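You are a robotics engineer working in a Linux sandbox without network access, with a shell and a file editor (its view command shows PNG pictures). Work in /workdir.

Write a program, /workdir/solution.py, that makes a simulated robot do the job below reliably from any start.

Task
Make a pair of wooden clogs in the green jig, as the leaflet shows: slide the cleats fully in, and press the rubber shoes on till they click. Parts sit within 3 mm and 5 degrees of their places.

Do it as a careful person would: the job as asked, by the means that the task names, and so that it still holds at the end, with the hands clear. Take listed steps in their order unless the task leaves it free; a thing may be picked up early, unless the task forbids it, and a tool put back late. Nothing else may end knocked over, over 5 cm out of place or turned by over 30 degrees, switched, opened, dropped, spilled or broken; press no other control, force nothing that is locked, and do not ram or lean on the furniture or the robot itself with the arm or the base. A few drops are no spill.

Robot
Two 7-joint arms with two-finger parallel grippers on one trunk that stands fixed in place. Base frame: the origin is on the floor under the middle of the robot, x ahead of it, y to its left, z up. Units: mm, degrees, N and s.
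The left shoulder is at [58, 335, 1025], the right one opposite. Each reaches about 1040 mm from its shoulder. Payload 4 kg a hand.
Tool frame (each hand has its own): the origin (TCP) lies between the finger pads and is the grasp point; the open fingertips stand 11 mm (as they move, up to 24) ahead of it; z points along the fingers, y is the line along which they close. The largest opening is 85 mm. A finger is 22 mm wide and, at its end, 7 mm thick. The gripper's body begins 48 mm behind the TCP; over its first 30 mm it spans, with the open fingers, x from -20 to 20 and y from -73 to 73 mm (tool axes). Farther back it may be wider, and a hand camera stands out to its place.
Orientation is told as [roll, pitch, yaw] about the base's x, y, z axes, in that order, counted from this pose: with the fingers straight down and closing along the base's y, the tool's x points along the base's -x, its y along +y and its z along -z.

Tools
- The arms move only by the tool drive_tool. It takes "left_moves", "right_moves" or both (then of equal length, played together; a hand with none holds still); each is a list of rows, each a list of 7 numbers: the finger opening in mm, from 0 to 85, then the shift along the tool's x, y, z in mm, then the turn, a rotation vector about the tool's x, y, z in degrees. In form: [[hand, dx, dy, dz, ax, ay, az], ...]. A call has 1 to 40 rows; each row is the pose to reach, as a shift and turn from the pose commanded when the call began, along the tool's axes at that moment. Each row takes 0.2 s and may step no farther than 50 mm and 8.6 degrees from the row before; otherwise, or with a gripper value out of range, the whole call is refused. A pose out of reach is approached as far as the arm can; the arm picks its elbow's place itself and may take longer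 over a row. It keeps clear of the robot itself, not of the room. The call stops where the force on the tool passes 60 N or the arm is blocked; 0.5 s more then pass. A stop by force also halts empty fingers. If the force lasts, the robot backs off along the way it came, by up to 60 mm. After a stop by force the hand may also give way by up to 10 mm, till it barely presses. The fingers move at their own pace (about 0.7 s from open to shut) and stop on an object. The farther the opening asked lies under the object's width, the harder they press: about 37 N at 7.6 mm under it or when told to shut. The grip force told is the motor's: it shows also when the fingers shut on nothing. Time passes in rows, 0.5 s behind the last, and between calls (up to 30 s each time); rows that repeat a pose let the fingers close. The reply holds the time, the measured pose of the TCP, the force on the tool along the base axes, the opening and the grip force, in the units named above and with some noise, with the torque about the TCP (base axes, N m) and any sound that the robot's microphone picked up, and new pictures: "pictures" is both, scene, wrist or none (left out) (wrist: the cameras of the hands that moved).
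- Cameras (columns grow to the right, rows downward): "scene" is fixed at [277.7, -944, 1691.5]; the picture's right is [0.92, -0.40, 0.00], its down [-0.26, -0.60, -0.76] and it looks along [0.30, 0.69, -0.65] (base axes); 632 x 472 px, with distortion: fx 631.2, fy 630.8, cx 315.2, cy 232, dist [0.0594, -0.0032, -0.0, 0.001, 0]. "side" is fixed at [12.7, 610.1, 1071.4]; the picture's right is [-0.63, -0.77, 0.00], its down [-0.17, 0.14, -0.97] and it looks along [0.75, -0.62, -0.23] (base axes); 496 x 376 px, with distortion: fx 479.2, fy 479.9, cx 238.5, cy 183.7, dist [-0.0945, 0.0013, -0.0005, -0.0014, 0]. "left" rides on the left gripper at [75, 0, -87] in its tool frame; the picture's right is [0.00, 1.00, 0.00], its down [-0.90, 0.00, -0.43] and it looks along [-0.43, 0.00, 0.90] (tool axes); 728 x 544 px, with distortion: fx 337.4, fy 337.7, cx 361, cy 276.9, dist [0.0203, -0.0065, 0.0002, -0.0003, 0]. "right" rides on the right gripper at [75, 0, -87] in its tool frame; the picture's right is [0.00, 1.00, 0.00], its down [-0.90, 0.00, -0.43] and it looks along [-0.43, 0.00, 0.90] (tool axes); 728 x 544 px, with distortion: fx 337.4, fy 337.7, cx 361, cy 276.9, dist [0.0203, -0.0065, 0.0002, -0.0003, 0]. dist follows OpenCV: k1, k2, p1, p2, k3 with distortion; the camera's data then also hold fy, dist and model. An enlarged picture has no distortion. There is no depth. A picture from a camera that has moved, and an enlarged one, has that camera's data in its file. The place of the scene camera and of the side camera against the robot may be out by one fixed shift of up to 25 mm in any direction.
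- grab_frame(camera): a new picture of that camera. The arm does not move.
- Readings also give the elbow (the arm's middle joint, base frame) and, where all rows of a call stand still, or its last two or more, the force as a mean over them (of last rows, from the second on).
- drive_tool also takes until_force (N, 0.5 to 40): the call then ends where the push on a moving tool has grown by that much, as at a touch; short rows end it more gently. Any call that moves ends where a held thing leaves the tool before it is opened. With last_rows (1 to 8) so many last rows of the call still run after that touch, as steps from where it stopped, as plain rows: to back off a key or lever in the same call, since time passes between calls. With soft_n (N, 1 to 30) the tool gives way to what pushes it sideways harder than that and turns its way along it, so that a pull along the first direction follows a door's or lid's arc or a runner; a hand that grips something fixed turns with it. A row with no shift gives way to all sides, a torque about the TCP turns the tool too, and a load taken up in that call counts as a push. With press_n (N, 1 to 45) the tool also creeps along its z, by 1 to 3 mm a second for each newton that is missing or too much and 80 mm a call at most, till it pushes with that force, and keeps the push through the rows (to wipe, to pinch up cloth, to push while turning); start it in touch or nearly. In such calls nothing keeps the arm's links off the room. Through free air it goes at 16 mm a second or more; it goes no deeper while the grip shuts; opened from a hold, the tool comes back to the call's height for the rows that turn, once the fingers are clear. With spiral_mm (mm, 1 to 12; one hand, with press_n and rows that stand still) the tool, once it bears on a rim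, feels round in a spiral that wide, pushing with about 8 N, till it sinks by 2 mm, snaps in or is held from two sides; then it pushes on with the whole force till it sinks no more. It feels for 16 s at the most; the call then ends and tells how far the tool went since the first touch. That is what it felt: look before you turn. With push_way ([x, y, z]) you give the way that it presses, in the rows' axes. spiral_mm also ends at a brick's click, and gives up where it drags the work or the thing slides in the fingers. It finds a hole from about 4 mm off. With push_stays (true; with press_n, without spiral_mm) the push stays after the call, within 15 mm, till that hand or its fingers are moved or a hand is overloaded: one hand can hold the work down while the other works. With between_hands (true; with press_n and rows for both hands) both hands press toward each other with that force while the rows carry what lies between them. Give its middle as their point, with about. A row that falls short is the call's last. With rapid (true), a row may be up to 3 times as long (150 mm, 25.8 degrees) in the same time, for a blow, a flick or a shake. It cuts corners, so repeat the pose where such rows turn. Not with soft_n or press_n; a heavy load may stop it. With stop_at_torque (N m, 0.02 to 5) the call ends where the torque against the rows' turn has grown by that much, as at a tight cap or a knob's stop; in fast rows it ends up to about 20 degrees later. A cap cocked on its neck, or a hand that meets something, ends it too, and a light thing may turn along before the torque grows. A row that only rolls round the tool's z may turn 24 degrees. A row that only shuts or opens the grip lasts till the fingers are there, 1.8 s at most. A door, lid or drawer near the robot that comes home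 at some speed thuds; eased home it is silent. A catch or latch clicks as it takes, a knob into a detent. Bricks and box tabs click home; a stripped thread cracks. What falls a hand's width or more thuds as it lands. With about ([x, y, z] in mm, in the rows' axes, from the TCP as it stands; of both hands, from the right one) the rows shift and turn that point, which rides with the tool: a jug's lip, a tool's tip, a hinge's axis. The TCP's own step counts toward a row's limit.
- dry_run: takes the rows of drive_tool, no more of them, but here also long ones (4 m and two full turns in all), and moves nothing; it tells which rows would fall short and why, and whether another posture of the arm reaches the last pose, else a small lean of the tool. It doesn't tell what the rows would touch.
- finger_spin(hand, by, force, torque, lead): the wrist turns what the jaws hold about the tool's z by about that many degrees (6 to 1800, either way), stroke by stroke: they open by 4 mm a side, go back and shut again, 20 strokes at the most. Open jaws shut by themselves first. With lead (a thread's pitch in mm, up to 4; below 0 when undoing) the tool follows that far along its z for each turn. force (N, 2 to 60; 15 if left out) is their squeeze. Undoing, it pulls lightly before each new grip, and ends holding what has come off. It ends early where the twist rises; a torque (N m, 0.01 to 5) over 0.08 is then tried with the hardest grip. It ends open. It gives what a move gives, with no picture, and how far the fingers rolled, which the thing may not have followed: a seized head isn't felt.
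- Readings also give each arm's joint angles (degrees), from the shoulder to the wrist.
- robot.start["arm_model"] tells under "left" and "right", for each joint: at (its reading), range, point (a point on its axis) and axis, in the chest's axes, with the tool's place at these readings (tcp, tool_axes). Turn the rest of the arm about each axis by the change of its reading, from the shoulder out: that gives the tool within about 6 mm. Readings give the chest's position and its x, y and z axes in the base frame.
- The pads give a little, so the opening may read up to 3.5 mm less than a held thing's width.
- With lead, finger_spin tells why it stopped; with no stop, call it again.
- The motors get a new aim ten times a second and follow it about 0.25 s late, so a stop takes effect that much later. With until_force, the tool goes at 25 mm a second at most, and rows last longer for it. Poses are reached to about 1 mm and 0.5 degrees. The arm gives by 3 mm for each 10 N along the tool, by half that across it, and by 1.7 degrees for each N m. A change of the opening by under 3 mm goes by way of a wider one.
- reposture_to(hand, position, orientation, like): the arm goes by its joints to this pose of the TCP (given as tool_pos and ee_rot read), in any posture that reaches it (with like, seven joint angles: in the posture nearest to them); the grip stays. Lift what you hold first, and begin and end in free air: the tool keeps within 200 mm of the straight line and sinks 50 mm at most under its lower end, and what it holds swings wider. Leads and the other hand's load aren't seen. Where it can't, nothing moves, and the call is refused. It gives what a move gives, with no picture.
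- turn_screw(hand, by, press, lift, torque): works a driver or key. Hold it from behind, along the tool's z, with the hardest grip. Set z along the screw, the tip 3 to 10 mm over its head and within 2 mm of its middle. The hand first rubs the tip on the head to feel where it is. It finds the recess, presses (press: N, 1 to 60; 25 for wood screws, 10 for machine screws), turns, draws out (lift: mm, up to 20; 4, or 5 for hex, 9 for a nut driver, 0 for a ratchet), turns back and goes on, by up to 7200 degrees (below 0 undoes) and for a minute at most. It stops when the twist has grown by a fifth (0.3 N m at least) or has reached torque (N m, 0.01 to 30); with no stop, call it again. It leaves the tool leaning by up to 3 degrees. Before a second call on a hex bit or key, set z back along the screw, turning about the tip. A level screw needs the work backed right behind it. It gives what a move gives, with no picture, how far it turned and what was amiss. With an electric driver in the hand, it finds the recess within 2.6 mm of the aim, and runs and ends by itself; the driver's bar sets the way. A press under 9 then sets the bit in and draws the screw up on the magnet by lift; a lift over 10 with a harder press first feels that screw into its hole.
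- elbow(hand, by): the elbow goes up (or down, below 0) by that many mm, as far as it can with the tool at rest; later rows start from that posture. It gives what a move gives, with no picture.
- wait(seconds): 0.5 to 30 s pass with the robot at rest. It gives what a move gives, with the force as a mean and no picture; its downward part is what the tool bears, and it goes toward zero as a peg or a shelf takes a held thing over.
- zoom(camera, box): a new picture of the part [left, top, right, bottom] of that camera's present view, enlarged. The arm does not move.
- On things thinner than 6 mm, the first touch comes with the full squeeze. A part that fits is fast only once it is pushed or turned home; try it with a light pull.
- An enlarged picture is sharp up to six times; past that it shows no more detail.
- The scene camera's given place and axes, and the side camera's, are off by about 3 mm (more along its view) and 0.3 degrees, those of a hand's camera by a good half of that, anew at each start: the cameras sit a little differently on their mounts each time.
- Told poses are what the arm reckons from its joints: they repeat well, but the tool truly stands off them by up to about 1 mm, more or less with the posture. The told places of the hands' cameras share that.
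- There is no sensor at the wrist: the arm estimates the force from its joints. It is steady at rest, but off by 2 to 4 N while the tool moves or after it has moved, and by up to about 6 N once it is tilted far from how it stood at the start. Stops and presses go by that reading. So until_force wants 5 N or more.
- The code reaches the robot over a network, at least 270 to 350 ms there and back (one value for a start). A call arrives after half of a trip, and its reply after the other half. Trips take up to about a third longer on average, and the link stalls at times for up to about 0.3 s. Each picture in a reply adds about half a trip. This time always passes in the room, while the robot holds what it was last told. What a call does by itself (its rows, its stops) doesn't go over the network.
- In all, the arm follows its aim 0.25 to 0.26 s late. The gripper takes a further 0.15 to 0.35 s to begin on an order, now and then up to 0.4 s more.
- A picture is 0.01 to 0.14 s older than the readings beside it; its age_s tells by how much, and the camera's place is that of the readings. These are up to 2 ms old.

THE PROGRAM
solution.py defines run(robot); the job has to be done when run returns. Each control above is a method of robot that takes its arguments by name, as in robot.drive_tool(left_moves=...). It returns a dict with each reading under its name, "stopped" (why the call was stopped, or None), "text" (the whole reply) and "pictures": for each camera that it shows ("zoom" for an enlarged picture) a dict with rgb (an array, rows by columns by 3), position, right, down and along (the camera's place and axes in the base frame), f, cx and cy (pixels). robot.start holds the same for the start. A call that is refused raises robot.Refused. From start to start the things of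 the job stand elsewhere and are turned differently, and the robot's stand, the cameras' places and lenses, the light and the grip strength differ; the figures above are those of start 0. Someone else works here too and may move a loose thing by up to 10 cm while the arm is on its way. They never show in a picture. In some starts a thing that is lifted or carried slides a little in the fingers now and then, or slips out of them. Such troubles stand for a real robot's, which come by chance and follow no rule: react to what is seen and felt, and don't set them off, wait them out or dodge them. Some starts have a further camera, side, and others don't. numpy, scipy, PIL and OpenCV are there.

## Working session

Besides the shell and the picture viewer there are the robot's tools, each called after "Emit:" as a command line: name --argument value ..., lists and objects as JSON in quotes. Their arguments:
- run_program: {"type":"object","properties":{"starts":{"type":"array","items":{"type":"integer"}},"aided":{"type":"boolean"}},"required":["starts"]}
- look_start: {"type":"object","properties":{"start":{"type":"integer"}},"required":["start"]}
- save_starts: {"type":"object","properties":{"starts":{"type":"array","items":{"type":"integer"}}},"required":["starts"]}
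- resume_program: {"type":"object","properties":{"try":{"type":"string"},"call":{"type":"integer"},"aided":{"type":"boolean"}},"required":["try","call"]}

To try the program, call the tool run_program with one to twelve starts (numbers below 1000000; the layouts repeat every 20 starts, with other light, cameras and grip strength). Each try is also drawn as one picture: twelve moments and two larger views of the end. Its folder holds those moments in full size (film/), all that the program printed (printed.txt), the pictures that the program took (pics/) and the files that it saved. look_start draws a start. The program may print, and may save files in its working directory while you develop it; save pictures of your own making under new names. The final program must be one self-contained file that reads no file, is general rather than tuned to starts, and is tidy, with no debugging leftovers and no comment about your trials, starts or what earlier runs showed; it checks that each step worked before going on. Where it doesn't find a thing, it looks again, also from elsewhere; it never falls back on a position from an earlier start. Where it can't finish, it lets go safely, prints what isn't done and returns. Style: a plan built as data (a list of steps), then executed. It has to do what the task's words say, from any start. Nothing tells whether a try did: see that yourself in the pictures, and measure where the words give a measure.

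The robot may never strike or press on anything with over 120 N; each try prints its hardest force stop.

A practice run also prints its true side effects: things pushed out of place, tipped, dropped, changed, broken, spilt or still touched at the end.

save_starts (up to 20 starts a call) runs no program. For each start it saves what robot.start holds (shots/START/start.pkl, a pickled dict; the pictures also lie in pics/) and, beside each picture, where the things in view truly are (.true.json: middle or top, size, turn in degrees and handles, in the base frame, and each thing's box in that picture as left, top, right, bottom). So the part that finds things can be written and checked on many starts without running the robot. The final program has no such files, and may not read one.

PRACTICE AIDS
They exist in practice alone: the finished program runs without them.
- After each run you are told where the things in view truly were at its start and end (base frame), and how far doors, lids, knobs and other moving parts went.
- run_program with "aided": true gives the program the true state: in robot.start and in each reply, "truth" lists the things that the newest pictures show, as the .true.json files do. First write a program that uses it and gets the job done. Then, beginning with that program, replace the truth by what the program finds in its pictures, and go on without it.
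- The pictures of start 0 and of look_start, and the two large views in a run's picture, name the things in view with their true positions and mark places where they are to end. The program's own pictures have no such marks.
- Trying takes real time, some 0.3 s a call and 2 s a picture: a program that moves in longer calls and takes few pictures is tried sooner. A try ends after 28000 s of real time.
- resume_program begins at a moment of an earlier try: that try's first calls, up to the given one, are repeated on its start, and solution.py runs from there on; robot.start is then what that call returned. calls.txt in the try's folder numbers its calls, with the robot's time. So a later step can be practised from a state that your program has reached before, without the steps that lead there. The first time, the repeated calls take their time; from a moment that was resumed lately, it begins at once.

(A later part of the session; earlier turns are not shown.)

View /tmp/m.png

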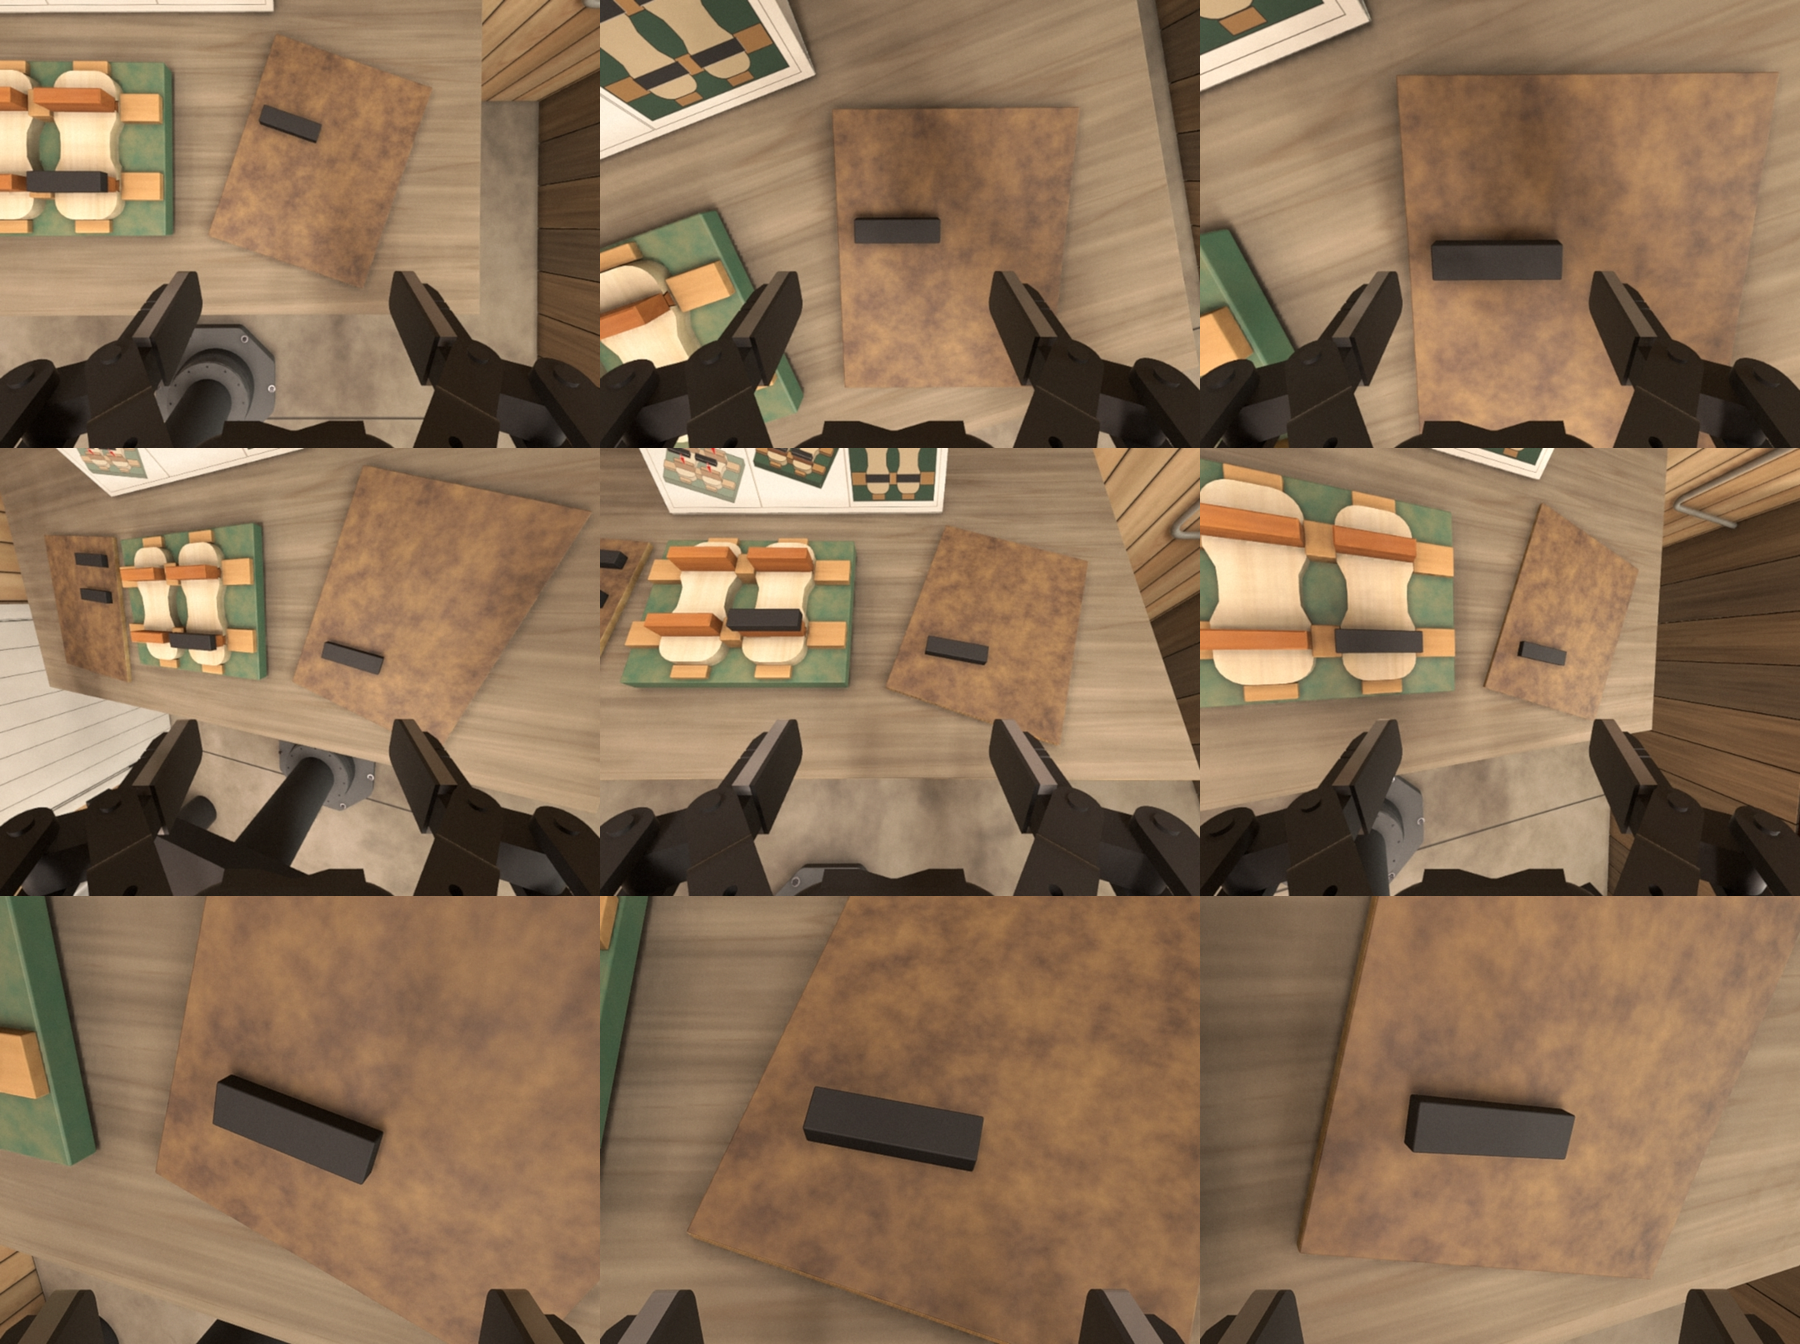

